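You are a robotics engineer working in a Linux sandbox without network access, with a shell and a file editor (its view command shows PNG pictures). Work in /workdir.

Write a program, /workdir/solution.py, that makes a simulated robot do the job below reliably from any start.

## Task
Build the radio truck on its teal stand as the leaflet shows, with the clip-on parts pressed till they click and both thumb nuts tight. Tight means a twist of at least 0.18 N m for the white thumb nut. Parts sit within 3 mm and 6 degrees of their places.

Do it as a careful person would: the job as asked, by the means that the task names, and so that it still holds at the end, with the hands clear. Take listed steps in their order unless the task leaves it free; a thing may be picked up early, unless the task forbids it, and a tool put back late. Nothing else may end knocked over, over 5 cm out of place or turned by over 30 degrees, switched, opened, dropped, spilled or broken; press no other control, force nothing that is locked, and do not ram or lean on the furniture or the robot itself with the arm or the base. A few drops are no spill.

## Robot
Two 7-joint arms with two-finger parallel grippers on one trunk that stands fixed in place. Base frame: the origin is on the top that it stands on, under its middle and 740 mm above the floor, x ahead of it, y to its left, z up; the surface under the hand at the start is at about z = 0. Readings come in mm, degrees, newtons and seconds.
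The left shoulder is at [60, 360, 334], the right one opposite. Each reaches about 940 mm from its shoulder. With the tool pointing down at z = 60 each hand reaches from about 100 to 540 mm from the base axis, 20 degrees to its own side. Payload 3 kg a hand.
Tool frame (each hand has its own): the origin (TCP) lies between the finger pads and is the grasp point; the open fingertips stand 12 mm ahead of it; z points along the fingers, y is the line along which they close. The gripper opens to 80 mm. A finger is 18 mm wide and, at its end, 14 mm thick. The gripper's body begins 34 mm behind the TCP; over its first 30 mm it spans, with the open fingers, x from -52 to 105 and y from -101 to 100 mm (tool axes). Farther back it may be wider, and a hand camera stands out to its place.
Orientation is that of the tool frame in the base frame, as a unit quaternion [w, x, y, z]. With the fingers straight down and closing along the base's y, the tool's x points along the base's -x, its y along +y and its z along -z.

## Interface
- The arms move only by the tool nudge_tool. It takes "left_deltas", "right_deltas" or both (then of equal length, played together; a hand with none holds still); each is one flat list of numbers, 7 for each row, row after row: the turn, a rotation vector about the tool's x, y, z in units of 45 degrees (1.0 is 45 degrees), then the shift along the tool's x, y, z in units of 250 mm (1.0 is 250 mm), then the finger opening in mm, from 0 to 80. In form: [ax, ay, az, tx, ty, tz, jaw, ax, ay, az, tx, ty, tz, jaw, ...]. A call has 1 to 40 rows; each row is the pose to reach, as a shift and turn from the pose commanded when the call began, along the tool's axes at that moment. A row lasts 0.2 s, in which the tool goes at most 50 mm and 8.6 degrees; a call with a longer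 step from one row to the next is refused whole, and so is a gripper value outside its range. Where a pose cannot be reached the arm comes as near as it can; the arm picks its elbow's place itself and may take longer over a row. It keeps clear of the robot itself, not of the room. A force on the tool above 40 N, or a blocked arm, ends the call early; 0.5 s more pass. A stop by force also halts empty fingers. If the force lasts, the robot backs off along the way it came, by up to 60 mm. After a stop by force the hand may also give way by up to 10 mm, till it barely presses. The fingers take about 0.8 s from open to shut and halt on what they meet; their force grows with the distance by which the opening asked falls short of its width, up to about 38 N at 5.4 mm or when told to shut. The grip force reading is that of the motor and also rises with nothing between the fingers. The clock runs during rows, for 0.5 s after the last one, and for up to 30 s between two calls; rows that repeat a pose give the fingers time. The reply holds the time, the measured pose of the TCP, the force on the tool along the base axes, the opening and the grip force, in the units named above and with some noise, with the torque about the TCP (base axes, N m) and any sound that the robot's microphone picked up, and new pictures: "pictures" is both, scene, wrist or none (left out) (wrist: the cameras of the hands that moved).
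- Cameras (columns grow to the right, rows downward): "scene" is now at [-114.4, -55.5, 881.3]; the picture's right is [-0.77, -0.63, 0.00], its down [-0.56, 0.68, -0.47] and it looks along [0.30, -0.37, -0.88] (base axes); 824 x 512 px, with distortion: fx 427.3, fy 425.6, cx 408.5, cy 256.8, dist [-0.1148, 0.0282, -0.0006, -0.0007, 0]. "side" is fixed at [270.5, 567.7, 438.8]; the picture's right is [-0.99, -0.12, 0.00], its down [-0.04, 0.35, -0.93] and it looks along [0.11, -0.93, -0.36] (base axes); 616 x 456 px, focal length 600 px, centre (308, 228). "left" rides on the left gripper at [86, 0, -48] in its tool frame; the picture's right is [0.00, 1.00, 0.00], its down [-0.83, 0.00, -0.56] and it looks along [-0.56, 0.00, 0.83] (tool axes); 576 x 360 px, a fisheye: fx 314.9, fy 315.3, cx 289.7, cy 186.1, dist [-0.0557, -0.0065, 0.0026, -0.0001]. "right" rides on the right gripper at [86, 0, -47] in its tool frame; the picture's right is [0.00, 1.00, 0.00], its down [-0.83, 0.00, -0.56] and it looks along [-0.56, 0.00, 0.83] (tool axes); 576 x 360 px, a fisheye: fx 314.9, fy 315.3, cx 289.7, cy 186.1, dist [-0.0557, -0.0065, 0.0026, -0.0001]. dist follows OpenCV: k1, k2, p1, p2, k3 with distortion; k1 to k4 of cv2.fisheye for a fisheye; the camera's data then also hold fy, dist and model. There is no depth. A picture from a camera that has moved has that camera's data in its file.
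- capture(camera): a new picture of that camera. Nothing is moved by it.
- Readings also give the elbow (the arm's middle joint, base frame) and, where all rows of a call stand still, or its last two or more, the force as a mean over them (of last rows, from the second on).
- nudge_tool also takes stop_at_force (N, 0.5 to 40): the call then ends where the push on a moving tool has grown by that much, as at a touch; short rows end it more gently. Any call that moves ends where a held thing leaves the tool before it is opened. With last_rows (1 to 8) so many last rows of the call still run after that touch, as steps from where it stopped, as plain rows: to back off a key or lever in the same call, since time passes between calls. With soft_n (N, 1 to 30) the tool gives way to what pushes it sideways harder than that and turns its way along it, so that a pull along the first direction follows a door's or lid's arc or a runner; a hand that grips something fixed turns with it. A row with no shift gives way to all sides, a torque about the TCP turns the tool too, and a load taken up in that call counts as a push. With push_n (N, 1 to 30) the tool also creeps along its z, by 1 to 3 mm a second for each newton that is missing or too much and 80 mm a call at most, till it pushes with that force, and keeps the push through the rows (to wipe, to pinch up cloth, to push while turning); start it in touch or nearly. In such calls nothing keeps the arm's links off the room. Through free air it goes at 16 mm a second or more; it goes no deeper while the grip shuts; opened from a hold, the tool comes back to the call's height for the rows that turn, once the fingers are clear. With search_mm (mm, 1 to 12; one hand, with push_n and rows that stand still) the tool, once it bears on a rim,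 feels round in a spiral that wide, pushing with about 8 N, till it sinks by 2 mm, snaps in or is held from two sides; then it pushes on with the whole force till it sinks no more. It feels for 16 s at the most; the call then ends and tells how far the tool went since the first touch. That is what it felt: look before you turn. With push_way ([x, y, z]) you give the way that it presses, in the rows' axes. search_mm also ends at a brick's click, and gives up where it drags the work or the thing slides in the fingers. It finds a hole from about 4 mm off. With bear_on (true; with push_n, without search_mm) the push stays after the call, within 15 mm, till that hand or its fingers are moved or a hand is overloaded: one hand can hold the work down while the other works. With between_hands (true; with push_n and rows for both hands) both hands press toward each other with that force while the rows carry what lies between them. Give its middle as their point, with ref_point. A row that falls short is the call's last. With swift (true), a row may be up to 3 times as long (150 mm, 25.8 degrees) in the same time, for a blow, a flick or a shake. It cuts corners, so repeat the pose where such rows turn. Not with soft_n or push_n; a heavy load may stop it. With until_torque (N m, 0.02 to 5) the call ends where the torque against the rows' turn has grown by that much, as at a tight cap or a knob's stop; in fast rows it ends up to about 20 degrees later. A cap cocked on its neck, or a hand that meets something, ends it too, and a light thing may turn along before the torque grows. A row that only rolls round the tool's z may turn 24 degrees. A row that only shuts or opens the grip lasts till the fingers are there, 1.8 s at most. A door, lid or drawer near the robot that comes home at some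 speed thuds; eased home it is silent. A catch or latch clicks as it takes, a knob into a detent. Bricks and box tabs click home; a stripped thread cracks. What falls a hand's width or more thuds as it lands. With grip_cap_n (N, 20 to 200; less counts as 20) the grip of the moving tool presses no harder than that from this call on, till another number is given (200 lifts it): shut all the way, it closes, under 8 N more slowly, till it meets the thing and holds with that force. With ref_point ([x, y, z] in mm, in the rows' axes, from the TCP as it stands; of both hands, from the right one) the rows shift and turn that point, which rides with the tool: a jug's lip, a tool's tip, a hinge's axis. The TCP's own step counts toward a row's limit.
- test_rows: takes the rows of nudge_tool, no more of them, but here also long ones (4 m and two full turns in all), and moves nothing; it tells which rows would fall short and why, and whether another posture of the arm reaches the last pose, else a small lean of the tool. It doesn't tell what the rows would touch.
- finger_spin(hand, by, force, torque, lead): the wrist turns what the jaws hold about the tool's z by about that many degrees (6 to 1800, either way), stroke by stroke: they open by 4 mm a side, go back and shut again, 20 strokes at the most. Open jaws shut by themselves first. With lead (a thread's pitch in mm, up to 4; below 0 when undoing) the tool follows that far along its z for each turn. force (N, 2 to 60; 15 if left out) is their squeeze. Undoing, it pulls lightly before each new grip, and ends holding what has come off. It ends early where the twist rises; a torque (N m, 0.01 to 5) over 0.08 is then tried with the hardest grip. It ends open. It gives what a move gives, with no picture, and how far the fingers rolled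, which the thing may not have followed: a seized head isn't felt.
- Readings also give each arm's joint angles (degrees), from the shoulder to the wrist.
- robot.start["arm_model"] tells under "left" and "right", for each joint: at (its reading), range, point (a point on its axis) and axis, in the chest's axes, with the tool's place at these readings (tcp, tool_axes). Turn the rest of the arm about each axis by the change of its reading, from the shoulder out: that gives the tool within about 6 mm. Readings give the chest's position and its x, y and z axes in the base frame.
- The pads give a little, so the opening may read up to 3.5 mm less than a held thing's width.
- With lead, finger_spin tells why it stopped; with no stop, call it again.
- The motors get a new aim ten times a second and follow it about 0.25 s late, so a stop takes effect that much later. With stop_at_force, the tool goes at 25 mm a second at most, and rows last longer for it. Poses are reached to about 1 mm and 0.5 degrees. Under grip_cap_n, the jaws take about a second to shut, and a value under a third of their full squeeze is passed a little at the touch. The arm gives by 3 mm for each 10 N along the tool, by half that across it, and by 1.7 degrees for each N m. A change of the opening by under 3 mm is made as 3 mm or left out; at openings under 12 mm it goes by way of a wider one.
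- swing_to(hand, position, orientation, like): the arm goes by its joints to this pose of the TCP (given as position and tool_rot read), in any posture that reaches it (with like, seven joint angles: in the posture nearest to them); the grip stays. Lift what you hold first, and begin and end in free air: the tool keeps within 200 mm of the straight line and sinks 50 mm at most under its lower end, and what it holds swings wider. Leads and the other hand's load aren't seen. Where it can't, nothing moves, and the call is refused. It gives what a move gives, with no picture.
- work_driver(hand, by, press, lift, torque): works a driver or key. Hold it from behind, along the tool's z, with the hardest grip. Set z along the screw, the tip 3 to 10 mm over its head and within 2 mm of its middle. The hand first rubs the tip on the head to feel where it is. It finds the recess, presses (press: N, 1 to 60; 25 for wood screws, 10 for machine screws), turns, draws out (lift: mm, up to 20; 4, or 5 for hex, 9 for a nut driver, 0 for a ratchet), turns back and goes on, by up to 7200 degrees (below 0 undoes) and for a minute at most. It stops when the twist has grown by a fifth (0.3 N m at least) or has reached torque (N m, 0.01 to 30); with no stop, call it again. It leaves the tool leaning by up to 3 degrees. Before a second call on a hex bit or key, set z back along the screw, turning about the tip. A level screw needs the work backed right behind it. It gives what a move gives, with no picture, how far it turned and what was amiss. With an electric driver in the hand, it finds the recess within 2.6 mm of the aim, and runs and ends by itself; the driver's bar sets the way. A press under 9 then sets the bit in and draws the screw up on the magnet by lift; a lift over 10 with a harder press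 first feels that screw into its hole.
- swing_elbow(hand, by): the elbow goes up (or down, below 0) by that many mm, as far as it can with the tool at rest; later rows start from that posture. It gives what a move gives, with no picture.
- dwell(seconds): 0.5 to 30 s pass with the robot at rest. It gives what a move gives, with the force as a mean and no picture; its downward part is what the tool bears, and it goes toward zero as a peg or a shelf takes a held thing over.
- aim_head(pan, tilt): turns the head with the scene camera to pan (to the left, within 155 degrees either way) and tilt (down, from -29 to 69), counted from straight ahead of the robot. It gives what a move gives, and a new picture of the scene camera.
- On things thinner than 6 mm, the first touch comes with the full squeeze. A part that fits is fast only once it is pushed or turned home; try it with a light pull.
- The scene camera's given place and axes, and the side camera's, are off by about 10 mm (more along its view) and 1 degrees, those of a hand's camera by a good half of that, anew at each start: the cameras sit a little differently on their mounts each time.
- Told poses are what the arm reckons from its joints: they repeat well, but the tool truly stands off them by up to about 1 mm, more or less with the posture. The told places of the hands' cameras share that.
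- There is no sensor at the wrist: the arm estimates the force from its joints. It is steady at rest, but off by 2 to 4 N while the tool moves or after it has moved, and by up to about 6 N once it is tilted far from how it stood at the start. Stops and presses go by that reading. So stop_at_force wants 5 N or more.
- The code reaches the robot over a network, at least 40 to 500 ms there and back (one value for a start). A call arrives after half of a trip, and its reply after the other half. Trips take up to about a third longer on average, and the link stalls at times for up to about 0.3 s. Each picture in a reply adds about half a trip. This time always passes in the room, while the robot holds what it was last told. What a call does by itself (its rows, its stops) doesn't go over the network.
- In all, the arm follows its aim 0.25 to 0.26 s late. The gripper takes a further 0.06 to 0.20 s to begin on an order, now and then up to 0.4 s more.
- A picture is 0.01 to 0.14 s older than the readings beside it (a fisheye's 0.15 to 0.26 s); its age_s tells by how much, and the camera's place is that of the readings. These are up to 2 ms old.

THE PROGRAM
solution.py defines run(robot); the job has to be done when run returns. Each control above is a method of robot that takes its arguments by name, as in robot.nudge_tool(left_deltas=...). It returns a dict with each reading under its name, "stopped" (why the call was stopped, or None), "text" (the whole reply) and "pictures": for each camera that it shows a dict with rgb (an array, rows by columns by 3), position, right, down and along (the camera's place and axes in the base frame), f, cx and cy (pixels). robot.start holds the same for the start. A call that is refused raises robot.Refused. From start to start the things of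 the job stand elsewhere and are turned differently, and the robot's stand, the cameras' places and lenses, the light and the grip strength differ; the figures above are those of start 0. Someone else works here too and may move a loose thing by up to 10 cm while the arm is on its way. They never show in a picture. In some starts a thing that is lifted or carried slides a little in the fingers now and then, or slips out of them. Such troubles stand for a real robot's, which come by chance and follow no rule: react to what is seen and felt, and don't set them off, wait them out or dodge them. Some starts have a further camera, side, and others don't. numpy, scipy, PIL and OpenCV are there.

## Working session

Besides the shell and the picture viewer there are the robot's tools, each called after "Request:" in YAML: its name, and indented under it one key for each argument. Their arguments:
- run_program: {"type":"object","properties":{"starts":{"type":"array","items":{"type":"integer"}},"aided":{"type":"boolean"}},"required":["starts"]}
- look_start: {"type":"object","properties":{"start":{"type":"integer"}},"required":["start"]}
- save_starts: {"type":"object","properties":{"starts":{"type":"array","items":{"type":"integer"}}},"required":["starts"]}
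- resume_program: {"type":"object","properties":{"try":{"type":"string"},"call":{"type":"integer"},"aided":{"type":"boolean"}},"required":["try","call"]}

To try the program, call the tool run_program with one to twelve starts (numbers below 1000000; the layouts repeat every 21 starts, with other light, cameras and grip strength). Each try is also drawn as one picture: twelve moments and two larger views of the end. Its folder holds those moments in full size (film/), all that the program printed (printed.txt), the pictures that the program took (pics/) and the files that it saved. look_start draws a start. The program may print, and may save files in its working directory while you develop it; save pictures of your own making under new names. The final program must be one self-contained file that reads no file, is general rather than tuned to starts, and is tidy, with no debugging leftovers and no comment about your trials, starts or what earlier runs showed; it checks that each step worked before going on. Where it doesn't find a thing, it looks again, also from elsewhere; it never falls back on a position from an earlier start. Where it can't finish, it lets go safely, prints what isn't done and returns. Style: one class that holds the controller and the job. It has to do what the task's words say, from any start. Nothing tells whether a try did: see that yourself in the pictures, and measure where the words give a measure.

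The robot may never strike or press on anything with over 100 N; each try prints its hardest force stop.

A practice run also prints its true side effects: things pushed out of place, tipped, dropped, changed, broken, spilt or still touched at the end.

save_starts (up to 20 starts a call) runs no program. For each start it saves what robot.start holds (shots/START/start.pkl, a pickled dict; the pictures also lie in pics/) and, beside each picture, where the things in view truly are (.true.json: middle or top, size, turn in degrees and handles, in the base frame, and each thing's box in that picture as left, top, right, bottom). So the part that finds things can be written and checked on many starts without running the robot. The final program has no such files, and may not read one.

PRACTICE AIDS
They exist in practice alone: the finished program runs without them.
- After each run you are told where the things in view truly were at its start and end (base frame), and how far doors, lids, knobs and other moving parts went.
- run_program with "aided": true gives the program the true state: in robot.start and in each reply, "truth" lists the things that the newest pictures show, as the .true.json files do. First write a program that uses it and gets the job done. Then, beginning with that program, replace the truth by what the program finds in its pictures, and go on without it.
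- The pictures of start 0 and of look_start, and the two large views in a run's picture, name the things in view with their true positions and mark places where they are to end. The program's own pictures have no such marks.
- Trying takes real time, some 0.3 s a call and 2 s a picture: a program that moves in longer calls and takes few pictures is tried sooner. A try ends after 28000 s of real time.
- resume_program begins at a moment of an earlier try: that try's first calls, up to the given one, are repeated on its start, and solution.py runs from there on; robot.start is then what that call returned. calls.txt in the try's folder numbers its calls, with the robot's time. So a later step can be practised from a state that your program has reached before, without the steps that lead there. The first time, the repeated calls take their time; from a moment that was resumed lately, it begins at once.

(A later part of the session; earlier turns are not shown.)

```bash
cd /workdir; cat src/20_parts.py
```

```text
# ---------------------------------------------------------------- the kit (x to the truck's front, z up)

BOTH = (-1, 1)


def stud(x, y, z):
    return peg(x, y, z, z + 3.6, 2.9, "stud")


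def hoop(x, y, z0, z1, radius, colour):
    """Two legs and a top bar with rounded corners."""
    solids = [rod((x, 4 - y, z1), (x, y - 4, z1), radius, colour)]
    for s in BOTH:
        solids += [peg(x, s * y, z0, z1 - 4, radius, colour),
                   rod((x, s * (y + 0.2), z1 - 4.8), (x, s * (y - 4.8), z1 + 0.2), radius, colour)]
    return solids


def sockets(y):
    return [peg(0, s * y, -0.1, 1, 3.1, "hole") for s in BOTH]


def stand_solids():
    return ([box(-59.7, 59.7, -39.8, 39.8, 0, 5.6, "teal"), box(-41.7, 41.7, -18.8, 18.8, 5.6, 33, "teal"),
             peg(-25, 0, 33, 39.8, 4.9, "metal"), peg(25, 0, 33, 39.8, 2.9, "metal")]
            + [peg(s * 53, t * 33, 5.6, 6.6, 2.7, "metal") for s in BOTH for t in BOTH])


def chassis_solids():
    solids = [box(-117.9, 117.9, -25.9, 25.9, 0, 8, "grey"), peg(-25, 0, -0.1, 8.1, 5.3, "hole"),
              peg(25, 0, -0.1, 8.1, 3.3, "hole")]
    for s in BOTH:
        solids += [peg(s * 90, 0, 8, 64.5, 2.9, "metal"), stud(-57.6, s * 7, 8), stud(37, s * 9, 8),
                   box(-60, 60, s * 23.1, s * 25.9, 8, 12, "grey"), box(-36, 16.5, s * 14.3, s * 17, 8, 13, "grey"),
                   box(s * 23.8 - 9.7, s * 26.3 - 9.7, -17, 17, 8, 13, "grey")]
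        for t in BOTH:
            solids += [stud(s * 110, t * 12, 8)]
            solids += [box(s * 72 + u * 3.4, s * 72 + u * 12, t * 23.1, t * 25.9, 8, 27.8, "grey") for u in BOTH]
    return solids


def body_solids():
    solids = [box(-115.6, 113.4, -27.7, 27.7, 5, 13.8, "red"), box(-30.8, 32.8, -23.6, 23.6, 13.8, 15.5, "black"),
              box(41, 113.4, -27.7, 27.7, 13.8, 31, "red"), peg(-90, 0, 0, 13.9, 3.6, "hole"),
              peg(90, 0, 0, 31.1, 3.6, "hole")]
    for s in BOTH:
        solids += [stud(-48, s * 12, 13.8), stud(-9.6, s * 9, 15.5), stud(53.2, s * 16, 31)]
    return solids


def axle_solids(geared):
    solids = [disc(-27, 27, 0, 3, "metal")] + [disc(14.4, 19.2, 0, 8.5, "orange")] * geared
    for s in BOTH:
        solids += [disc(s * 35, s * 51.2, 0, 27.6, "black"), disc(s * 32.1, s * 35, 0, 23.9, "black", 27.6),
                   disc(s * 51.2, s * 54, 0, 27.6, "black", 23.9), disc(s * 31.8, s * 54.3, 0, 16.9, "yellow"),
                   disc(s * 26.8, s * 32, 0, 3.2, "yellow", 9.2)]
    return solids


SOLIDS = {
    "stand": stand_solids(),
    "chassis": chassis_solids(),
    "motor": [box(-8.8, 8.8, -13, 13, 0, 4.8, "metal"), disc(-7.8, 11.6, 11.2, 8.4, "metal"),
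              disc(-12.8, -7.8, 11.2, 8.4, "blue"), disc(12.4, 19.6, 11.2, 5.4, "brass")],
    "battery": [box(-22.6, 22.6, -13.1, 13.1, 0.4, 16.2, "green")],
    "receiver": [box(-10.8, 10.8, -15.8, 15.8, 0, 16, "blue")]
                + [box(-7.2, 7.2, y - 1.1, y + 1.1, 15, 16.2, "hole") for y in (-9, -3, 3, 9)] + sockets(9),
    "geared axle": axle_solids(True),
    "plain axle": axle_solids(False),
    "bumper": [box(-8, 8, -26, 26, 0, 12, "black"), box(-16.3, -8, -28.8, 28.8, 0, 12.6, "black")]
              + [box(-16.7, -15, s * 15.7, s * 26.3, 2.5, 9, "red") for s in BOTH] + sockets(12),
    "bull bar": [box(-8, 8, -25.9, 25.9, 0, 8, "metal"), box(8, 16.8, -28.6, 28.6, 0, 12.5, "metal")]
                + hoop(12.8, 17.1, 12.5, 35.3, 2.5, "metal") + sockets(12),
    "body": body_solids(),
    "spare wheel": [peg(0, 0, 3, 15, 26.8, "black"), peg(0, 0, 0, 3, 24, "black", 26.8),
                    peg(0, 0, 15, 17.9, 26.8, "black", 24), peg(0, 0, -0.1, 18.1, 16.4, "yellow"),
                    peg(0, 0, -0.2, 18.2, 3.6, "hole")],
    "nut": [peg(0, 0, 0, 13.6, 12.9, "white"), peg(0, 0, -0.1, 13.7, 4.9, "brass"), peg(0, 0, -0.2, 13.8, 3.1, "hole")],
    "roll bar": [box(-8.8, 8.8, -26.8, 26.8, 0, 7.9, "black")] + hoop(0, 22, 7.9, 55, 3.3, "black") + sockets(12),
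    "seat": [box(-12.9, 12.9, -16.9, 16.9, 0, 11.6, "yellow"),
             slab([(-12.5, 11.6), (-5, 11.6), (-8.8, 32), (-14.9, 32)], -16.6, 16.6, "yellow")] + sockets(9),
    "exhaust": [peg(0, 0, 0, 26.4, 7, "metal"), peg(0, 0, 26.4, 28.8, 7, "metal", 4.1), peg(0, 0, 28.8, 41.9, 4.1, "metal"),
                peg(0, 0, -0.1, 1, 3.1, "hole")],
    "aerial": [peg(0, 0, 0, 17.4, 6.9, "orange"), peg(0, 0, 17.4, 82.6, 1.3, "orange"), peg(0, 0, 82.6, 91.2, 2.9, "orange")],
    "cab": [slab([(-34.7, 0), (34.7, 0), (34.7, 22.5), (23.2, 48.3), (-34.7, 48.3)], -26.8, 26.8, "red")]
           + [stud(0, s * 15.8, 48.3) for s in BOTH],
    "beacon": [peg(0, 0, 0, 12, 7.3, "amber"), peg(0, 0, 12, 15.4, 7.3, "amber", 6)],
}


def spins(axis, count):
    return np.array([turn(axis, 360 * index / count) for index in range(count)])


def flipped(frames, flip):
    return np.concatenate([frames, frames @ flip])


SYMMETRIES = dict.fromkeys(SOLIDS, spins("z", 1))
SYMMETRIES.update(dict.fromkeys(("battery", "receiver", "roll bar"), spins("z", 2)))
SYMMETRIES.update(dict.fromkeys(("exhaust", "aerial", "beacon"), spins("z", 24)))
SYMMETRIES.update({kind: flipped(spins("z", 24), shift(z=height) @ turn("y", 180))
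                   for kind, height in (("spare wheel", 17.9), ("nut", 13.6))})
SYMMETRIES.update({"geared axle": spins("y", 24), "plain axle": flipped(spins("y", 24), turn("z", 180))})


def hand_solids(opening):
    """The fingers, the gripper's body and its camera in the tool frame."""
    solids = []
    for s in BOTH:
        y0, y1 = s * opening / 2, s * (opening / 2 + 14)
        knuckle = box(-11, 11, y0 + s * 2, y1 + s * 12, -36, -22, "")[0]
        solids += [box(-9, 9, y0, y1, -6, 12, "finger"), (np.vstack([box(-9, 9, y0, y1, -6, -5, "")[0], knuckle]), "finger")]
    return solids + [slab([(-19, -33), (19, -33), (32, -62), (32, -110), (-32, -110), (-32, -62)], -103, 103, "palm"),
                     box(-53, -28, -16, 16, -83, -41, "palm"), peg(0, 0, -260, -100, 52, "palm"),
                     slab([(71, -64), (92, -44), (113, -65), (92, -85)], -17, 17, "camera"),
                     rod((28, 0, -93), (78, 0, -71), 9, "camera")]


def mount_solids(foot=89):
    """The fixed parts of the robot: the feet of the arms, of this radius, and the head's mast with its clamp."""
    solids = [box(-80, 105, -34, 34, 70, 115, ""), peg(10, 0, 0, 70, 48, ""), box(0, 85, -27, 27, 0, 12, ""),
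              rod((-30, 0, 100), (-170, 0, 860), 40, ""),
              peg(-140, 0, 820, 980, 90, "")]
    for s in BOTH:
        solids += [peg(60, s * 360, 0, 155, foot, ""), peg(60, s * 360, 0, 35, foot + 14, ""),
                   peg(60, s * 360, 140, 290, 62, ""), slab([(-100, 0), (60, 0), (60, 140), (-100, 70)], s * 265, s * 455, "")]
    return solids


def easel_solids(feet):
    """Leaflets that lean back from their feet (x, and the span in y), with their props."""
    return [slab([(x, 0), (x + 165, 268), (x + 400, 268), (x + 400, 0)], y0, y1, "") for x, y0, y1 in feet]


# In the leaflet's order: each part, what it goes on, and where on that.
STEPS = (("chassis", "stand", (0, 0, 34)), ("motor", "chassis", (-57.6, 0, 8)), ("battery", "chassis", (-9.7, 0, 8)),
         ("receiver", "chassis", (37, 0, 8)), ("geared axle", "chassis", (-72, 0, 19)), ("plain axle", "chassis", (72, 0, 19)),
         ("bumper", "chassis", (-110, 0, 8)), ("bull bar", "chassis", (110, 0, 8)), ("body", "chassis", (0, 0, 24)),
         ("spare wheel", "body", (-90, 0, 13.8)), ("nut", "chassis", (-90, 0, 55.7)), ("nut", "chassis", (90, 0, 55)),
         ("roll bar", "body", (-48, 0, 13.8)), ("seat", "body", (-9.6, 0, 15.5)), ("exhaust", "body", (53.2, -16, 31)),
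         ("aerial", "body", (53.2, 16, 31)), ("cab", "body", (1, 0, 13.8)), ("beacon", "cab", (0, -15.8, 48.3)),
         ("beacon", "cab", (0, 15.8, 48.3)))
STUDDED = ("motor", "receiver", "bumper", "bull bar", "roll bar", "seat", "exhaust", "aerial", "beacon")
# How far above its seat a part first meets what it goes on; studs stand 4 mm high.
ENTRIES = {"chassis": 7, "battery": 6, "geared axle": 12, "plain axle": 12, "body": 41, "spare wheel": 27, "nut": 10}
# Parts far out on the chassis, which tips off its stand unless its other end is held down while they are pressed.
OUTBOARD = ("motor", "geared axle", "plain axle", "bumper", "bull bar")
```

```bash
cd /workdir; cat src/10_geo.py src/40_kin.py src/45_grip.py
```

```text
"""Builds the radio truck on its stand. Lengths are in mm, angles in degrees, forces in N."""
from types import SimpleNamespace as Record

import cv2
import numpy as np
from numpy.linalg import inv, norm
from scipy.optimize import least_squares
from scipy.sparse.csgraph import dijkstra
from scipy.spatial import ConvexHull, cKDTree
from scipy.spatial.distance import cdist
from scipy.spatial.transform import Rotation


# ---------------------------------------------------------------- frames and solids

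def shift(x=0.0, y=0.0, z=0.0):
    frame = np.eye(4)
    frame[:3, 3] = x, y, z
    return frame


def twist(vector):
    """The frame for a shift and a rotation vector."""
    frame = shift(*vector[:3])
    frame[:3, :3] = cv2.Rodrigues(np.radians(np.array(vector[3:6], float)))[0]
    return frame


def untwist(frame):
    return np.r_[frame[:3, 3], Rotation.from_matrix(frame[:3, :3]).as_rotvec(degrees=True)]


def turn(axis, angle):
    return twist([0, 0, 0] + [angle * (name == axis) for name in "xyz"])


def moved(frame, step):
    """The frame after a shift and a turn about its own origin, both along the base axes."""
    result = twist(step) @ shift(*-frame[:3, 3]) @ frame
    result[:3, 3] += frame[:3, 3]
    return result


def apply(frame, points):
    return np.asarray(points, float) @ frame[:3, :3].T + frame[:3, 3]


def unit(vectors):
    return vectors / (norm(vectors, axis=-1, keepdims=True) + 1e-12)


def apart(one, other):
    """Distance and angle between two frames."""
    step = untwist(inv(one) @ other)
    return norm(step[:3]), norm(step[3:])


def box(x0, x1, y0, y1, z0, z1, colour):
    return np.array([[x, y, z] for x in (x0, x1) for y in (y0, y1) for z in (z0, z1)], float), colour


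def slab(outline, y0, y1, colour):
    return np.array([[x, y, z] for x, z in outline for y in (y0, y1)], float), colour


def rod(start, end, radius, colour, end_radius=None):
    start, end = np.array(start, float), np.array(end, float)
    along = unit(end - start)
    across = unit(np.cross(along, [1, 0, 0] if abs(along[0]) < 0.9 else [0, 1, 0]))
    sides = 16 if radius < 8 else 28
    angles = (np.arange(sides) + 0.5) * 2 * np.pi / sides
    ring = np.outer(np.cos(angles), across) + np.outer(np.sin(angles), np.cross(along, across))
    ring *= 1 + 3.3 / sides ** 2
    return np.vstack([start + radius * ring, end + (end_radius or radius) * ring]), colour


def peg(x, y, z0, z1, radius, colour, end_radius=None):
    return rod((x, y, z0), (x, y, z1), radius, colour, end_radius)


def disc(y0, y1, z, radius, colour, end_radius=None):
    return rod((0, y0, z), (0, y1, z), radius, colour, end_radius)


def thinned_points(points, spacing):
    return points[np.unique((points / spacing).round(), axis=0, return_index=True)[1]]


def make_hull(solids):
    """The face planes of a union of convex solids, and a ball round them."""
    faces = [ConvexHull(corners).equations for corners, _ in solids]
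    planes = [each[np.unique(each.round(4) + 0.0, axis=0, return_index=True)[1]] for each in faces]
    corners = np.vstack([corners for corners, _ in solids])
    middle = (corners.min(0) + corners.max(0)) / 2
    return Record(planes=np.vstack(planes), first=np.cumsum([0] + [len(each) for each in planes[:-1]]), corners=corners,
                  colours=np.array([colour for _, colour in solids]), middle=middle,
                  radius=norm(corners - middle, axis=1).max())


def make_shape(solids, spacing=1.5):
    """A hull with points along its outer edges and points over its skin."""
    shape, edges, skin = make_hull(solids), [], []
    for index, (corners, _) in enumerate(solids):
        hull = ConvexHull(corners)
        faces = hull.equations
        for face, neighbours in enumerate(hull.neighbors):
            a, b, c = corners[hull.simplices[face]]
            count = int(max(norm(b - a), norm(c - a), norm(c - b)) / 2.0) + 1
            u, v = np.nonzero(np.add.outer(np.arange(count + 1), np.arange(count + 1)) <= count)
            skin.append(a + np.outer(u / count, b - a) + np.outer(v / count, c - a))
            for opposite, other in enumerate(neighbours):
                if other > face and faces[face, :3] @ faces[other, :3] < 0.9999:
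                    start, end = corners[np.delete(hull.simplices[face], opposite)]
                    count = max(1, round(norm(end - start) / spacing))
                    rest = np.r_[unit(end - start), faces[face, :3], faces[other, :3], index]
                    points = start + np.outer((np.arange(count) + 0.5) / count, end - start)
                    edges.append(np.c_[points, np.tile(rest, (count, 1))])
    edges, skin = np.vstack(edges), np.vstack(skin[::-1])
    points, left, right, owner = edges[:, :3], edges[:, 6:9], edges[:, 9:12], edges[:, 12].astype(int)
    inside = depths(shape, points)
    inside[np.arange(len(points)), owner] = 1
    keep = inside.min(1) > -0.05
    alike = shape.colours[owner][:, None] == shape.colours
    for one, other in ((left, right), (right, left)):
        flush = ((depths(shape, points + 0.3 * other - 0.1 * one) < 0) & alike).any(1)
        keep &= ~(flush & (depths(shape, points + 0.3 * other + 0.2 * one).min(1) > 0))
    shape.edges, shape.tangents, shape.left, shape.right = points[keep], edges[keep, 3:6], left[keep], right[keep]
    shape.sharp = (shape.left * shape.right).sum(1) < 0.85
    skin = thinned_points(skin, 2.5)
    shape.skin = skin[depths(shape, skin).min(1) > -0.5]
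    return shape


def depths(shape, points):
    """For each point and solid, how far the point is outside (below 0: inside)."""
    return np.maximum.reduceat(points @ shape.planes[:, :3].T + shape.planes[:, 3], shape.first, axis=1)


def cast(shape, origins, ways):
    """For each ray and solid, how far along the ray it enters and leaves."""
    slope = (ways @ shape.planes[:, :3].T).astype(np.float32)
    slope[abs(slope) < 1e-7] = 1e-7
    reach = -(np.atleast_2d(origins) @ shape.planes[:, :3].T + shape.planes[:, 3]).astype(np.float32) / slope
    return (np.maximum.reduceat(np.where(slope < 0, reach, -1e9), shape.first, axis=1),
            np.minimum.reduceat(np.where(slope > 0, reach, 1e9), shape.first, axis=1))


def hidden(shape, frame, points, eye):
    """Which points the shape, standing at the frame, hides from the eye."""
    points, eye = apply(inv(frame), points), apply(inv(frame), eye)
    ways = unit(eye - points)
    near = np.flatnonzero(norm(np.cross(shape.middle - eye, ways), axis=1) < shape.radius)
    result = np.zeros(len(points), bool)
    if len(near):
        enter, leave = cast(shape, points[near], ways[near])
        before = enter < norm(eye - points[near], axis=1)[:, None]
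        result[near] = ((leave - np.maximum(enter, 0) > 0.4) & before).any(1)
    return result


def outline(shape, frame, eye, most=700):
    """Points and directions (base frame) of the edges that the shape shows to the eye."""
    ways = apply(inv(frame), eye) - shape.edges
    left, right = (ways * shape.left).sum(1) > 0, (ways * shape.right).sum(1) > 0
    shown = np.flatnonzero((left ^ right) | (left & right & shape.sharp))
    shown = shown[np.unique(np.linspace(0, len(shown) - 1, most).astype(int))]
    points = apply(frame, shape.edges[shown])
    free = ~hidden(shape, frame, points, eye)
    return points[free], shape.tangents[shown[free]] @ frame[:3, :3].T


# ---------------------------------------------------------------- arm kinematics

DOWN = np.diag([-1.0, 1.0, -1.0, 1.0])
STYLES = ((0, 0), (-35, 0), (35, 0), (-70, 0), (70, 0), (20, 145), (-20, -145), (45, 100), (-45, -100),
          (100, -140), (-100, 140))


def make_chain(start, hand):
    model = start["arm_model"][hand]
    axes, chest = np.array(start["chest axes"], float).T, np.array(start["chest position"], float)
    tool = shift(*(axes @ model["tcp"] + chest))
    tool[:3, :3] = Rotation.from_matrix(axes @ np.array(model["tool_axes"]).T).as_matrix()
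    ways = unit(np.array(model["axis"]) @ axes.T)
    cross = np.array([np.cross(np.eye(3), way) for way in ways])
    return Record(at=np.array(model["at"]), limits=np.array(model["range"], float), axes=ways, tool=tool,
                  points=np.array(model["point"]) @ axes.T + chest, cross=cross, square=cross @ cross)


def links(chain, joints):
    """For each posture, how each link has moved from the model's posture."""
    angles = np.radians(np.atleast_2d(joints) - chain.at)[:, :, None, None]
    turns = np.eye(3) + np.sin(angles) * chain.cross + (1 - np.cos(angles)) * chain.square
    frames = np.zeros(turns.shape[:2] + (4, 4))
    frames[..., :3, :3], frames[..., 3, 3] = turns, 1
    frames[..., :3, 3] = chain.points - (turns @ chain.points[:, :, None])[..., 0]
    for joint in range(1, 7):
        frames[:, joint] = frames[:, joint - 1] @ frames[:, joint]
    return frames


def tool_of(chain, joints):
    return links(chain, joints)[:, 6] @ chain.tool


def solve(chain, goals, joints, like=None, rounds=30, margin=3):
    """Joint angles for each goal from those given, drawn toward a posture if asked, and the miss in mm."""
    goals = np.reshape(goals, (-1, 4, 4))
    joints = np.array(np.broadcast_to(joints, (len(goals), 7)), float)
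    for left in range(rounds, 0, -1):
        frames = links(chain, joints)
        tools = frames[:, 6] @ chain.tool
        ways = (frames[..., :3, :3] @ chain.axes[:, :, None])[..., 0]
        points = (frames[..., :3, :3] @ chain.points[:, :, None])[..., 0] + frames[..., :3, 3]
        slopes = np.concatenate([np.cross(ways, tools[:, None, :3, 3] - points) / 300, ways], 2)
        turns = Rotation.from_matrix(goals[:, :3, :3] @ tools[:, :3, :3].transpose(0, 2, 1)).as_rotvec()
        error = np.c_[(goals[:, :3, 3] - tools[:, :3, 3]) / 300, turns]
        pull = np.zeros_like(joints)
        if like is not None and left > 8:
            pull = np.radians(like - joints) * [0.06, 0.06, 0.6, 0.06, 0.09, 0.06, 0.02]
        normal = slopes.transpose(0, 2, 1) @ slopes + (0.02 if left > 8 else 1e-4) * np.eye(6)
        rest = error - (pull[:, None] @ slopes)[:, 0]
        step = pull + (slopes @ np.linalg.solve(normal, rest[..., None]))[..., 0]
        step *= np.minimum(1, 0.5 / (abs(step).max(1) + 1e-9))[:, None]
        joints = np.clip(joints + np.degrees(step), chain.limits[:, 0] + margin, chain.limits[:, 1] - margin)
    return joints, 300 * norm(error, axis=1)


def seed_postures(chain, goals, styles):
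    """For each goal and style (the elbow's swing, and the wrist's roll), a posture that is near the goal."""
    goals, (elbows, rolls) = np.repeat(goals, len(styles), 0), np.tile(styles, (len(goals), 1)).T
    wrist = goals[:, :3, 3] - 207 * goals[:, :3, 2] - chain.points[1]
    bearing = np.degrees(np.arctan2(wrist[:, 1], wrist[:, 0]))
    x, y = goals[:, :3, 0], goals[:, :3, 1]
    heading = np.degrees(np.arctan2(-x[:, 1] - y[:, 0], y[:, 1] - x[:, 0]))
    joints = np.where(rolls[:, None] == 0, [0.0, 10, 0, 125, 0, 40, 0], [0.0, 14, 0, 155, 0, -10, 0])
    joints[:, 0], joints[:, 2], joints[:, 4] = chain.axes[0, 2] * bearing - 0.8 * elbows, elbows, rolls
    joints[:, 6] = (chain.axes[0, 2] * (bearing - heading) - rolls + 225) % 360 - 225
    return joints


def strain(distance):
    """Roughly how awkward it is for an arm to work this far from its shoulder's axis."""
    return np.maximum(0, 330 - distance) / 80 + np.maximum(0, distance - 660) / 70


def arm_balls(chain):
    """Balls that cover the arm in the model's posture: link, centre and radius."""
    _, shoulder, upper, elbow, _, wrist, flange = chain.points
    fore = chain.axes[4] * np.sign(chain.axes[4] @ (wrist - elbow))
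    side, up = chain.axes[5] * chain.axes[0, 2], -chain.tool[:3, 2]
    knuckle = flange + 107 * up
    balls = [(0, shoulder + s * 68 * chain.axes[1], 62) for s in BOTH]
    balls += [(1, shoulder + share * (upper - shoulder), 62) for share in (0.3, 0.6)] + [(2, upper, 62)]
    balls += [(2, elbow + s * 62 * chain.axes[3], 60) for s in BOTH]
    balls += [(3, wrist - back * fore, 62) for back in (370, 300, 235)]
    balls += [(4, wrist - back * fore + out * side, radius)
              for back, out, radius in ((175, 30, 52), (135, 78, 42), (68, 80, 42), (0, 80, 50))]
    balls += [(5, wrist + 15 * side, 58), (5, knuckle + 38 * up, 50), (5, knuckle - 15 * up, 54)]
    hand = [(0, 0, -155, 50), (0, 0, -118, 50), (92, 0, -64, 27), (55, 0, -80, 18), (-40, 0, -62, 24)]
    hand += [(0, y, z, radius) for y in (-80, -40, 0, 40, 80) for z, radius in ((-54, 25), (-80, 31))]
    hand += [(0, y, -10, 24) for y in (-42, -14, 14, 42)]
    balls += [(6, apply(chain.tool, ball[:3]), ball[3]) for ball in hand]
    link, centre, radius = map(np.array, zip(*balls))
    return Record(link=link, centre=centre, radius=radius.astype(float))


def ball_centres(chain, balls, joints):
    frames = links(chain, joints)[:, np.minimum(balls.link, 6)]
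    return (frames[..., :3, :3] @ balls.centre[:, :, None])[..., 0] + frames[..., :3, 3]


def between(start, end, shares):
    """Frames along the straight way from one frame to another."""
    step = untwist(inv(start) @ end)
    return np.array([start @ twist(step * share) for share in shares])


def follow(chain, joints, frames):
    """The postures that the arm takes along these frames when it moves its joints least, and its misses."""
    postures, misses = [], []
    for frame in frames:
        joints, miss = solve(chain, frame, joints, rounds=4)
        postures.append(joints[0])
        misses.append(miss[0])
    return np.array(postures), np.array(misses)



def cover(points, size=24):
    """Centres and radii of balls that cover the points."""
    cells = np.unique(np.floor(points / size), axis=0, return_inverse=True)[1].ravel()
    groups = [points[cells == cell] for cell in range(cells.max() + 1)]
    centres = np.array([(group.min(0) + group.max(0)) / 2 for group in groups])
    return centres, np.array([norm(group - centre, axis=1).max() for group, centre in zip(groups, centres)])


# ---------------------------------------------------------------- ways to hold a part, and room for the hand

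# Where the pads may pinch a part: the point between them, the heading of their line, its length and a cost.
PINCHES = {
    "chassis": [((x, 0, 7), 0, 51.8, 0.1 + abs(x) / 120) for x in (0, -20, 20, -36, 36, -48, 48)],
    "motor": [((3, 3.4, 13), 0, 32.4, 0.2), ((0, 1, 13), 90, 16.8, 0)],
    "battery": [((x, 0, 11), 0, 26.2, abs(x) / 40) for x in (0, -10, 10)] + [((0, 0, 11), 90, 45.2, 0.2)],
    "receiver": [((0, 0, 10), 0, 31.6, 0), ((0, 0, 10), 90, 21.6, 0.1)],
    "geared axle": [((0, s * 43, 0), 90, 55.2, 0) for s in BOTH],
    "plain axle": [((0, 43, 0), 90, 55.2, 0)],
    "bumper": [((-4, 0, 7), 0, 57.6, 0.3), ((-10, 0, 7), 0, 57.6, 0.2), ((4, 0, 7), 0, 52, 0)]
              + [((-4.2, y, 7), 90, 24.3, 0.4) for y in (-17, 0, 17)],
    "bull bar": [((10, 0, 7), 0, 57.2, 0.2), ((-4, 0, 5), 0, 51.8, 0), ((12.8, 0, 22), 0, 39.2, 0.8)]
                + [((4.4, y, 5), 90, 24.8, 0.5) for y in (-17, 0, 17)],
    "body": [((x, 0, 10), 0, 55.4, abs(x - 10) / 120) for x in (10, -10, 30, -30)] + [((55, 0, 24), 0, 55.4, 0.4)],
    "spare wheel": [((0, 0, 10), 0, 53.6, 0)],
    "nut": [((0, 0, 8), 0, 25.8, 0)],
    "roll bar": [((0, 0, z), 0, 50.6, cost) for z, cost in ((30, 0), (38, 0.1), (46, 0.3))] + [((0, 0, 5), 0, 53.6, 0.5)],
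    "seat": [((0, 0, 8), 0, 33.8, 0), ((-8, 0, 18), 0, 33.4, 0.6), ((0, 0, 7), 90, 25.8, 0.8)],
    "exhaust": [((0, 0, z), 0, 14, cost) for z, cost in ((17, 0), (23, 0.1), (10, 0.2))],
    "aerial": [((0, 0, 86), 0, 5.8, 0.2), ((0, 0, 11), 0, 13.8, 0)],
    "cab": [((x, 0, z), 0, 53.6, cost) for x in (0, -8) for z, cost in ((28, 0), (36, 0.1))] + [((0, 0, 17), 90, 69.4, 0.8)],
    "beacon": [((0, 0, 8), 0, 14.6, 0)],
}
# Rubber tyres give in the grip, so the fingers close on them by this much only.
SQUEEZES = {"geared axle": 7, "plain axle": 7}
# Where the fingertips may press a part home: the point, the radius of a small top there, and the fingers' opening.
PRESSES = {
    "motor": [((0, 1, 19.6), 0, 0)], "battery": [((0, 0, 16.2), 0, 0)], "receiver": [((0, 0, 16), 0, 0)],
    "geared axle": [((0, 0, 27.6), 0, 72)], "plain axle": [((0, 0, 27.6), 0, 72), ((0, 0, 3), 0, 0)],
    "bumper": [((-1, 0, 12), 0, 0)], "bull bar": [((12.8, 0, 37.8), 0, 0)], "roll bar": [((0, 0, 58.3), 0, 0)],
    "seat": [((6, 0, 11.6), 0, 0)], "exhaust": [((0, 0, 41.9), 4, 0)], "aerial": [((0, 0, 91.2), 3, 0)],
    "cab": [((-14, 0, 48.3), 0, 0)], "beacon": [((0, 0, 15.4), 6, 0)],
}
# The gap on each side of the part, the margin round the fingers, and what so little room costs.
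TAKING = ((8, 5, 0), (6, 3, 0.15), (4, 2, 0.5), (3, 1, 1.2))
LEAVING = ((4, 3, 0), (2.5, 2, 0.2), (2, 0, 1.0))
TOUCHING = ((0, 3, 0), (0, 1, 0.6))


def thinned(solids, spacing):
    shape = make_shape(solids, spacing)
    return np.vstack([shape.edges, thinned_points(shape.skin, spacing)])


FINGER = thinned(hand_solids(0)[2:4], 4.5)
PALM = thinned(hand_solids(0)[4:6] + hand_solids(0)[7:], 12)


def make_holds(shape, pinches):
    """The tool frames, in the part's frame, at which the hand can hold it, with their widths, costs and bearings."""
    holds = []
    for point, heading, width, cost in pinches:
        hand = make_hull(hand_solids(width + 2))
        hand.planes[hand.first[4]:, 3] -= 2
        for flip, lean in np.ndindex(2, 45):
            angle = (lean * 8 + 180) % 360 - 180
            for side, depth in [(side, depth) for side in (0, -4.5, 4.5) for depth in (4, 7, 9.5)]:
                frame = shift(*point) @ turn("z", heading + 180 * flip) @ DOWN @ turn("y", angle) @ shift(side, 0, -depth)
                holds.append((frame, width, cost + abs(side) / 25 + (depth - 4) ** 2 / 70, heading * 90 + flip * 45 + lean, hand))
    frames, widths, costs, bearings, hands = zip(*holds)
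    return Record(frames=np.array(frames), widths=np.array(widths), costs=np.array(costs), bearings=np.array(bearings),
                  hands=hands, shape=shape)


def touch_frames(presses):
    """The tool frames and openings with which the fingertips rest on these points: a small top under one, else their low edge."""
    frames, openings = [], []
    for point, radius, opening in presses:
        for yaw, lean in np.ndindex(2 if opening else 12, 9):
            angle = 9 * lean - 36
            tip = (0, 6, -12) if radius else (8.5 * np.sign(angle), 0, -12)
            frames.append(shift(z=radius * np.tan(np.radians(abs(angle)))) @ shift(*point) @ turn("z", yaw * (180 if opening else 30))
                          @ DOWN @ turn("y", angle) @ shift(*tip))
            openings.append(opening)
    return np.array(frames), np.array(openings, float)


def hold_fits(holds, index):
    """Whether the shut hand touches the part with its pads alone."""
    return depths(holds.hands[index], apply(inv(holds.frames[index]), holds.shape.skin)).min() > 0


def make_relief(things, fixtures, spots, slant=np.zeros(2)):
    """The height of the fixtures and of the (shape, frame) things over each mm of the table round the spots.

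    Heights are taken along lines that lean by the slant (mm aside for each mm up)."""
    reach = 190 + 200 * abs(slant)
    low = spots.min(0) - reach
    size = ((spots.max(0) + reach - low) // 4 + 1).astype(int)
    origins = np.c_[low + 2 + 4 * np.mgrid[:size[0], :size[1]].reshape(2, -1).T + 400 * slant, np.full(size.prod(), 400)]
    heights = []
    for batch in np.array_split(origins, len(origins) // 5000 + 1):
        enter, leave = cast(fixtures, batch, -np.r_[slant, 1][None])
        heights.append(np.where((enter < leave) & (leave > 0), np.maximum(400 - enter, 0), 0).max(1))
    heights = np.kron(np.concatenate(heights).reshape(size), np.ones((4, 4))).astype(np.float32)
    for shape, frame in things:
        points = apply(frame, np.vstack([shape.skin, shape.edges]))
        cells = (points[:, :2] - points[:, 2:] * slant - low).astype(int)
        inside = ((cells >= 0) & (cells < heights.shape)).all(1)
        np.maximum.at(heights, tuple(cells[inside].T), points[inside, 2])
    return Record(low=low, slant=slant, widened={0: cv2.morphologyEx(heights, cv2.MORPH_CLOSE, np.ones((3, 3)))})


def headroom(relief, frames, points, margin):
    """For each frame, how high its lowest points stay over all that lies within the margin of them."""
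    if margin not in relief.widened:
        kernel = cv2.getStructuringElement(cv2.MORPH_ELLIPSE, (2 * margin + 1,) * 2)
        relief.widened[margin] = cv2.dilate(relief.widened[0], kernel)
    points = points @ frames[:, :3, :3].transpose(0, 2, 1) + frames[:, None, :3, 3]
    cells = (points[..., :2] - points[..., 2:] * relief.slant - relief.low).astype(int)
    return (points[..., 2] - relief.widened[margin][cells[..., 0], cells[..., 1]]).min(1)


def tilt_costs(frames):
    """What it costs that the tool leans; inf where it leans too far or its fingers would not close level."""
    tilts = np.degrees(np.arccos(np.clip(-frames[..., 2, 2], -1, 1)))
    return np.where((tilts < 75) & (abs(frames[..., 2, 1]) < 0.45) & (frames[..., 2, 3] > 12), (tilts / 50) ** 2, np.inf)


def room_costs(relief, frames, widths, levels):
    """For a hand let down from above to each frame: what its room costs (inf if it has none), and the gap to open by."""
    size, widths = frames.shape[:-2], np.broadcast_to(widths, frames.shape[:-2]).ravel()
    frames = frames.reshape(-1, 4, 4)
    costs, gaps = np.full(len(frames), np.inf), np.zeros(len(frames))
    chosen = np.flatnonzero(np.isfinite(tilt_costs(frames)))
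    for gap, margin, cost in levels:
        gaps[chosen] = np.minimum(gap, 39.8 - widths[chosen] / 2)
        finger = FINGER + (widths[chosen] / 2 + gaps[chosen])[:, None, None] * [0, 1, 0]
        room = headroom(relief, frames[chosen], np.hstack([finger, finger * [1, -1, 1]]), margin)
        costs[chosen[room > 0.9]] = cost + np.maximum(0, 2.5 - room[room > 0.9]) / 6
        chosen = chosen[room <= 0.9]
    chosen = np.flatnonzero(np.isfinite(costs))
    room = headroom(relief, frames[chosen], PALM, 8)
    costs[chosen] += np.where(room > 3, np.maximum(0, 12 - room) / 18, np.inf)
    return (costs + tilt_costs(frames)).reshape(size), gaps.reshape(size)
```

```bash
cd /workdir; cat src/50_robot.py src/55_find.py
```

```text
# ---------------------------------------------------------------- the controller and the job

PARK = np.array([0.0, -15, 0, 60, 0, 90, 0])
FLOOR = 90
GIVE = 0.3
EFFORT = np.array([1, 1, 0.8, 0.7, 0.4, 0.4, 0.25])


class TruckBuilder:
    def __init__(self, robot):
        self.robot, self.state, self.sounds = robot, dict(robot.start), []
        self.dice = np.random.default_rng(0)
        self.kit = make_kit()
        self.mounts, self.screens = make_hull(mount_solids()), make_hull(mount_solids(66))
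        self.holds = {kind: make_holds(self.kit[kind], pinches) for kind, pinches in PINCHES.items()}
        self.parts, self.stand = [], None
        self.set_room(-500, [(480, -1500, 1500)], 2000)
        self.arms = [self.make_arm(name) for name in ("left", "right")]

    def make_arm(self, name):
        chain = make_chain(self.robot.start, name)
        arm = Record(name=name, chain=chain, balls=arm_balls(chain), jaw=80.0, correction=np.eye(4), load=None)
        arm.aim = self.tool(arm)
        arm.camera = inv(arm.aim) @ make_view(self.robot.start["pictures"][name], np.eye(4)).told
        return arm

    # ------------------------------------------------------------ single calls

    def call(self, control, **arguments):
        reply = getattr(self.robot, control)(**arguments)
        self.state.update(reply)
        self.sounds += [line for line in reply["text"].splitlines() if line.startswith("heard")]
        return reply

    def tool(self, arm):
        frame = shift(*self.state[arm.name + "_position"])
        frame[:3, :3] = Rotation.from_quat(np.roll(self.state[arm.name + "_tool_rot"], -1)).as_matrix()
        return frame

    def joints(self, arm):
        return np.array(self.state[arm.name + "_joint angles"], float)

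    def other(self, arm):
        return self.arms[arm is self.arms[0]]

    def play(self, ways, pictures="none", **options):
        """Plays a list of tool frames for each (arm, frames) pair, all in one call."""
        for arm, frames in ways:
            steps = [untwist(inv(arm.aim) @ frame) for frame in frames]
            options[arm.name + "_deltas"] = [float(v) for step in steps for v in (*step[3:] / 45, *step[:3] / 250, arm.jaw)]
        reply = self.call("nudge_tool", pictures=pictures, **options)
        for arm, frames in ways:
            arm.aim = self.tool(arm) if reply["stopped"] else frames[-1]
        return reply

    def glide(self, arm, goal, pace=40, rest=0, **options):
        """Moves the tool straight to the goal through free air, by at most pace a row. Tells whether it got there."""
        for _ in range(4):
            distance, angle = apart(arm.aim, goal)
            count = int(max(distance / pace, angle / 7.5)) + 1
            frames = list(between(arm.aim, goal, np.arange(1, count + 1) / count)) + [goal] * rest
            if self.play([(arm, frames[:40])], **options)["stopped"] or count <= 40:
                break
        return self.arrived(arm, goal)

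    def arrived(self, arm, goal):
        distance, angle = apart(self.tool(arm), goal)
        if distance < 3 and angle < 2:
            return True
        arm.aim = self.tool(arm)
        return False

    def set_jaw(self, arm, opening):
        arm.jaw = float(np.clip(opening, 0, 80))
        self.play([(arm, [arm.aim] * 2)])
        return self.state[arm.name + "_gripper_width"]

    def look(self, arm):
        picture = self.play([(arm, [arm.aim] * 2)], pictures="wrist")["pictures"][arm.name]
        view = make_view(picture, arm.correction)
        view.tool = self.tool(arm)
        view.blockers = [(self.screens, np.eye(4))]
        for each in self.arms:
            solids = hand_solids(self.state[each.name + "_gripper_width"])
            hand = make_hull(solids[:5] if each is arm else solids)
            hand.planes[:, 3] -= 1.5
            view.blockers.append((hand, self.tool(each)))
        return view

    # ------------------------------------------------------------ travel

    def things(self, *without):
        """The (shape, frame) pairs of the stand and of the parts that lie about or are fitted."""
        return [(part.shape, part.frame) for part in self.parts + [self.stand]
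                if part and part.state in ("loose", "fitted") and not any(part is each for each in without)]

    def gauge(self, arm, load=None, low=False, neighbour=None):
        """A function that gives, for postures, the arm's room to the surroundings and to the robot itself.

        load is a (shape, frame in the tool) pair. With low, the hand may come near the table and the parts."""
        balls, other = arm.balls, self.other(arm)
        if load:
            centres, radii = cover(apply(arm.chain.tool @ load[1], load[0].skin))
            balls = Record(link=np.r_[balls.link, np.full(len(radii), 7)], centre=np.vstack([balls.centre, centres]),
                           radius=np.r_[balls.radius, radii])
        fixed = ball_centres(other.chain, other.balls, self.joints(other) if neighbour is None else neighbour)[0]
        outer, inner, far = balls.link >= 2, balls.link <= 2, balls.link >= 5
        high = outer & ((balls.link < 6) | (balls.radius > 45)) if low else outer
        tree = cKDTree(np.vstack([apply(frame, shape.skin[::5]) for shape, frame in self.things()] + [[0, 0, -1000]]))

        def measure(joints):
            centres = ball_centres(arm.chain, balls, joints)
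            flat, size = centres.reshape(-1, 3), centres.shape[:2]
            room = np.minimum(depths(self.easel, flat).min(1), flat[:, 1] - self.wall).reshape(size) - balls.radius
            parts = tree.query(centres[:, high], distance_upper_bound=90)[0]
            ground = np.minimum(parts - 8, centres[:, high, 2] - (20 if low else FLOOR)) - balls.radius[high]
            body = np.minimum((cdist(flat, fixed) - other.balls.radius - 10).min(1).reshape(size),
                              depths(self.mounts, flat).min(1).reshape(size) + np.where(high, 0, 30))
            own = norm(centres[:, far, None] - centres[:, None, inner], axis=3) - balls.radius[inner]
            return (np.minimum(room[:, high].min(1), ground.min(1)),
                    np.minimum((body - balls.radius)[:, outer].min(1), (own.min(2) - balls.radius[far]).min(1)))

        return measure

    def route(self, arm, goal, measure):
        """Postures that lead from the present one to the goal along clear straight lines, or None."""
        start, limits = self.joints(arm), arm.chain.limits
        ends = np.array([start, goal])
        slack, wanted = np.minimum(*measure(ends)) - 3, 18 if arm.load else 10

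        def clear(one, other):
            shares = np.linspace(0, 1, int(abs((other - one) * EFFORT).max() / 2) + 3)[:, None]
            line = one + shares * (other - one)
            away = abs((line[:, None] - ends) * EFFORT).max(2)
            return (np.minimum(*measure(line)) > np.minimum((slack + 0.6 * away).min(1), wanted)).all()

        if clear(start, goal):
            return [goal]
        shares = self.dice.dirichlet([0.5, 0.5, 0.25], 240)
        spread = self.dice.normal(size=(240, 7)) * self.dice.uniform(2, 22, (240, 1)) / np.sqrt(EFFORT)
        nodes = np.clip(shares @ [start, goal, PARK] + spread, limits[:, 0] + 8, limits[:, 1] - 8)
        nodes = np.vstack([ends, nodes[np.minimum(*measure(nodes)) > wanted + 10]])
        costs, checked = cdist(nodes * EFFORT, nodes * EFFORT) + 8, set()
        costs[0, 1] = 0
        for _ in range(400):
            before = dijkstra(costs, indices=0, return_predecessors=True)[1]
            if before[1] < 0:
                break
            path = [1]
            while path[0]:
                path.insert(0, before[path[0]])
            for leg in zip(path, path[1:]):
                if leg not in checked and not clear(*nodes[list(leg)]):
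                    costs[leg] = 0
                    break
                checked.add(leg)
            else:
                return list(nodes[path[1:]])
        return None

    def hop(self, arm, posture, roomy):
        """Goes to a near posture: by the joints where there is room, else by rows along the same way."""
        start, goal = self.joints(arm), tool_of(arm.chain, posture)[0]
        if roomy:
            try:
                self.call("swing_to", hand=arm.name, position=goal[:3, 3].tolist(), like=posture.tolist(),
                          orientation=np.roll(Rotation.from_matrix(goal[:3, :3]).as_quat(), 1).tolist())
                arm.aim = goal
                return self.arrived(arm, goal)
            except self.robot.Refused:
                pass
        frames = tool_of(arm.chain, start + np.linspace(0, 1, 80)[:, None] * (posture - start))
        frames[0] = arm.aim
        sizes = np.cumsum([max(np.divide(apart(*pair), (30, 6))) for pair in zip(frames, frames[1:])])
        chosen = list(frames[1:][np.diff(sizes.astype(int), prepend=0) > 0]) + [goal]
        for first in range(0, len(chosen), 20):
            if self.play([(arm, chosen[first:first + 20])])["stopped"]:
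                break
        return self.arrived(arm, goal)

    def travel(self, arm, posture):
        """Takes the arm, with what it holds, to the posture clear of everything. Tells whether it got there."""
        measure = self.gauge(arm, arm.load and (arm.load.shape, inv(arm.load.grip)))
        for _ in range(3):
            way = self.route(arm, posture, measure)
            if way is None:
                return False
            stops = []
            for one, other in zip([self.joints(arm)] + way, way):
                count = int(abs((other - one) * EFFORT).max() / 48) + 1
                stops += [one + (other - one) * (index + 1) / count for index in range(count)]
            for stop in stops:
                line = np.linspace(self.joints(arm), stop, 8)
                if not self.hop(arm, stop, measure(line)[1].min() > 35) or abs(self.joints(arm) - stop).max() > 25:
                    break
            else:
                return True
        return apart(self.tool(arm), tool_of(arm.chain, posture)[0])[0] < 3

    def park(self, arm):
        return abs(self.joints(arm) - PARK).max() < 5 or self.travel(arm, PARK)

    def postures(self, arm, goals, measure, styles=STYLES):
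        """For each goal and style a posture, and what it costs (inf if it does not reach the goal freely)."""
        goals = np.reshape(goals, (-1, 4, 4))
        seeds = seed_postures(arm.chain, goals, styles)
        joints, miss = solve(arm.chain, np.repeat(goals, len(styles), 0), seeds, seeds, margin=5)
        room, robot = measure(joints)
        edge = np.minimum(joints - arm.chain.limits[:, 0], arm.chain.limits[:, 1] - joints).min(1)
        costs = (abs(joints[:, 2]) / 100 + (joints[:, 4] / 220) ** 2 + np.maximum(0, 1 - edge / 15) + np.maximum(0, 1 - room / 30)
                 + 1.5 * np.maximum(0, 1 - robot / 60))
        costs = np.where((miss < 0.5) & (room > 8) & (robot > 12), costs, np.inf)
        return joints.reshape(len(goals), -1, 7), costs.reshape(len(goals), -1)

    def best_postures(self, arm, goals, styles):
        joints, costs = self.postures(arm, goals, self.gauge(arm), styles)
        return joints[np.arange(len(joints)), costs.argmin(1)], costs.min(1)

    # ------------------------------------------------------------ looking round

    def viewpoint(self, arm, target, distance, yaw, tilt):
        """The tool frame at which the hand's camera looks at the target."""
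        frame = turn("z", yaw) @ DOWN @ turn("y", tilt)
        return shift(*(target - apply(frame @ arm.camera, [0, 0, distance]))) @ frame

    def find_stand(self):
        """Places the stand roughly by the head's camera, and the wall and the leaflet by the stand."""
        picture = self.state["pictures"]["scene"]
        for pan in (0, -40, 40, -20, None):
            blob = teal_blob(picture["rgb"])
            if len(blob) > 400:
                way, eye = head_ray(picture, blob.mean(0)), np.array(picture["position"])
                place = eye + way * (15 - eye[2]) / way[2]
                self.set_stand(shift(*place[:2]) @ turn("z", -90))
                return True
            if pan is not None:
                for arm in self.arms:
                    self.park(arm)
                picture = self.call("aim_head", pan=pan, tilt=60)["pictures"]["scene"]
        return False

    def set_stand(self, frame):
        self.stand = Record(kind="stand", shape=self.kit["stand"], frame=frame, state="fitted")
        self.set_room(min(frame[1, 3] - 490, -505), [(frame[0, 3] + 170, -1500, 1500)], frame[1, 3] + 365)

    def set_room(self, wall, feet, border):
        """Sets the y of the wall, the feet of the leaflets and the y from which on the table belongs to other work."""
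        self.wall, self.border, self.easel = wall, border, make_hull(easel_solids(feet))
        self.fixtures = make_hull(mount_solids() + easel_solids(feet) + [box(-900, 1500, wall - 900, wall, 0, 390, ""),
                                                                         box(150, 1500, border, border + 900, 0, 30, "")])

    def calibrate(self, arm):
        """Finds how the hand's camera sits, and where the stand is, from pictures of the stand taken from all round."""
        self.park(self.other(arm))
        views, shape = [], self.stand.shape
        for distance in (235, 275, 315):
            target = self.stand.frame[:3, 3] + [0, 0, 15]
            goals = np.array([self.viewpoint(arm, target, distance, yaw, tilt) @ shift(y=self.dice.choice(BOTH) * distance / 4)
                              for yaw in range(0, 360, 30) for tilt in (-5, 12, 30)])
            joints, costs = self.best_postures(arm, goals, STYLES[:3])
            chosen = []
            while len(chosen) < 6 and np.isfinite(costs).any():
                novelty = [min([apart(goal, goals[i])[1] for i in chosen] + [120]) for goal in goals]
                chosen.append(np.argmin(costs - np.array(novelty) / 25))
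                costs[chosen[-1]] = np.inf
            for index in sorted(chosen, key=lambda i: joints[i, 6]):
                if self.travel(arm, joints[index]):
                    views += [view for view in [self.look(arm)] if len(teal_blob(view.rgb)) > 1500]
            if len(views) >= 4:
                correction, frame = rough_mount(views, shape)
                correction, frame = fit_mount(views, shape, frame, correction)
                frame = max((frame, frame @ turn("z", 180)), key=lambda each: support(views, shape, each)[0])
                arm.correction, frame = fit_mount(views, shape, frame, correction, (2, 2, 1.5))
                if support(views, shape, frame)[0] > 0.35:
                    arm.stand = frame
                    self.set_stand(frame)
                    return views
        return []

    def survey(self, arm, cells, wanted, distance):
        """Takes the pictures that best give each cell of the table its wanted number of views, and counts them off."""
        low, high = cells.min(0), cells.max(0)
        targets = [np.r_[self.dice.uniform(low[:2], high[:2]), 0] for _ in range(70)]
        goals = np.array([self.viewpoint(arm, target, distance, yaw + self.dice.uniform(-30, 30), self.dice.uniform(8, 36))
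                          for target in targets for yaw in (0, 90, 180, 270)])
        self.park(self.other(arm))
        joints, costs = self.best_postures(arm, goals, STYLES[:1])
        goals, joints = goals[costs < 1.2], joints[costs < 1.2]
        view, shares = make_view(self.robot.start["pictures"][arm.name], np.eye(4)), []
        for goal in goals:
            view.frame = goal @ arm.camera
            eye, pixels = view.frame[:3, 3], project(view, cells)
            shown = in_picture(view, pixels, 25) & (pixels[:, 1] < 290) & ~hidden(self.screens, np.eye(4), cells, eye)
            shares.append(shown * np.clip(4.2 - 3 * norm(cells - eye, axis=1) / distance, 0, 1))
        shares, chosen, views = np.reshape(shares, (len(goals), len(cells))), [], []
        while len(goals) and len(chosen) < 14:
            gains = np.minimum(shares, np.maximum(wanted, 0)).sum(1)
            if gains.max() < max(1, 0.012 * len(cells)):
                break
            chosen.append(gains.argmax())
            wanted -= shares[chosen[-1]]
            shares[norm((goals @ arm.camera - goals[chosen[-1]] @ arm.camera)[:, :3, 3], axis=1) < 0.22 * distance] = 0
        while chosen:
            index = min(chosen, key=lambda i: norm((joints[i] - self.joints(arm)) * EFFORT))
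            chosen.remove(index)
            if self.travel(arm, joints[index]):
                views.append(self.look(arm))
        return views

    def table_cells(self, low, high):
        cells = np.mgrid[low[0]:high[0]:30, low[1]:high[1]:30, 5:6].reshape(3, -1).T.astype(float)
        free = (depths(self.screens, cells).min(1) > 15) & (depths(self.easel, cells).min(1) > -90)
        return cells[free & (cells[:, 0] > -20) & (cells[:, 1] > self.wall - 70)]

    def look_round(self):
        """Calibrates both hands' cameras and takes pictures of the whole work area."""
        views = []
        for arm in self.arms:
            views += self.calibrate(arm)
            x, y = self.stand.frame[:2, 3]
            if arm is self.arms[0]:
                cells = self.table_cells((-10, y - 560), (x + 300, y + 430))
                wanted = np.full(len(cells), 2.6)
                near = norm(cells[:, :2] - arm.chain.points[0, :2], axis=1) < 820
                share = wanted * near
                views += self.survey(arm, cells, share, 340)
                wanted = share + wanted * ~near
            else:
                views += self.survey(arm, cells, wanted, 340)
        return views

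    # ------------------------------------------------------------ keeping track of the parts

    def open_table(self, chart, border):
        points = np.dstack([chart.grid, np.full(chart.seen.shape, 5)])
        free = depths(self.easel, points.reshape(-1, 3)).min(1).reshape(chart.seen.shape) > 0
        return free & (points[..., 1] > self.wall - 10) & (points[..., 1] < border)

    def assign(self, chart, views, parts, border, tumbled):
        """Gives the lost parts the places at which the chart shows them."""
        kinds, allowed = [part.kind for part in parts], self.open_table(chart, border)
        for kind, frame, _ in find_parts(chart, views, self.kit, kinds, self.things(), allowed, tumbled):
            part = next(part for part in parts if part.kind == kind and part.state == "lost")
            part.frame, part.state = frame, "loose"
            part.views = best_views(views, apply(frame, part.shape.middle), 5)

    def take_stock(self):
        """Finds the wall, the leaflets and the parts."""
        views = self.look_round()
        x, y = self.stand.frame[:2, 3]
        chart = make_map(views, (-30, y - 620), (x + 340, y + 470))
        self.set_room(find_wall(chart, y - 450) or self.wall, find_easels(chart, x + 150) or [(x + 170, -1500, 1500)], self.border)
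        for step, (kind, carrier, place) in enumerate(STEPS):
            carrier = next(part for part in self.parts + [self.stand] if part.kind == carrier)
            self.parts.append(Record(kind=kind, shape=self.kit[kind], carrier=carrier, seat=shift(*place), step=step, state="lost"))
        self.assign(chart, views, self.parts, self.border - 15, False)

    def check_place(self, part, view):
        """Refits a loose part to a new picture. Tells whether it still lies about where it was thought to."""
        others = self.things(part)
        frame = pin_down([view], part.shape, part.frame, others, 6)
        merit = merit_of([view], part.shape, frame, others)
        views = part.views + [view]
        if merit_of(part.views, part.shape, frame, others) > merit_of(part.views, part.shape, part.frame, others) - 0.25:
            frame = pin_down(views, part.shape, frame, others, 1.5)
        else:
            views = [view]
        self.note("place", part.kind, merit, untwist(inv(part.frame) @ frame), len(views))
        if merit < 0.4:
            return False
        part.frame, part.views = frame, views
        return True

    def check_grip(self, arm, view):
        """Refits the held part to a new picture, and tells how well the picture bears that out."""
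        part, axes = arm.load, view.tool[:3, :3]
        members = [(part.shape, np.diag([1, 1 - SQUEEZES.get(part.kind, 0) / part.width, 1, 1]) @ inv(part.grip))]
        frame = fit([view], members, view.tool, (1.5, 0.5, 1, 0.7, 3, 0.7), axes, self.things(), (4, 3, 2, 2, 1.5))
        self.note("grip", untwist(inv(view.tool) @ frame), support([view], part.shape, frame @ members[0][1], self.things()))
        part.grip = part.grip @ inv(frame) @ view.tool
        return support([view], part.shape, frame @ members[0][1], self.things())[0]

    def locate(self, part, views):
        """The part's seat as the pictures show it, by its carrier and all that is clipped to that."""
        carrier = part.carrier
        group = [carrier] + [each for each in self.parts if each.state == "fitted" and each.carrier is carrier
                             and each.kind in STUDDED]
        members = [(each.shape, inv(carrier.frame) @ each.frame) for each in group]
        frame = fit(views, members, carrier.frame, (1.5, 1.5, 0.7, 0.3, 0.3, 0.7), others=self.things(*group))
        self.note("carrier", untwist(inv(carrier.frame) @ frame), support(views, carrier.shape, frame, self.things(carrier)))
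        return frame @ part.seat
```

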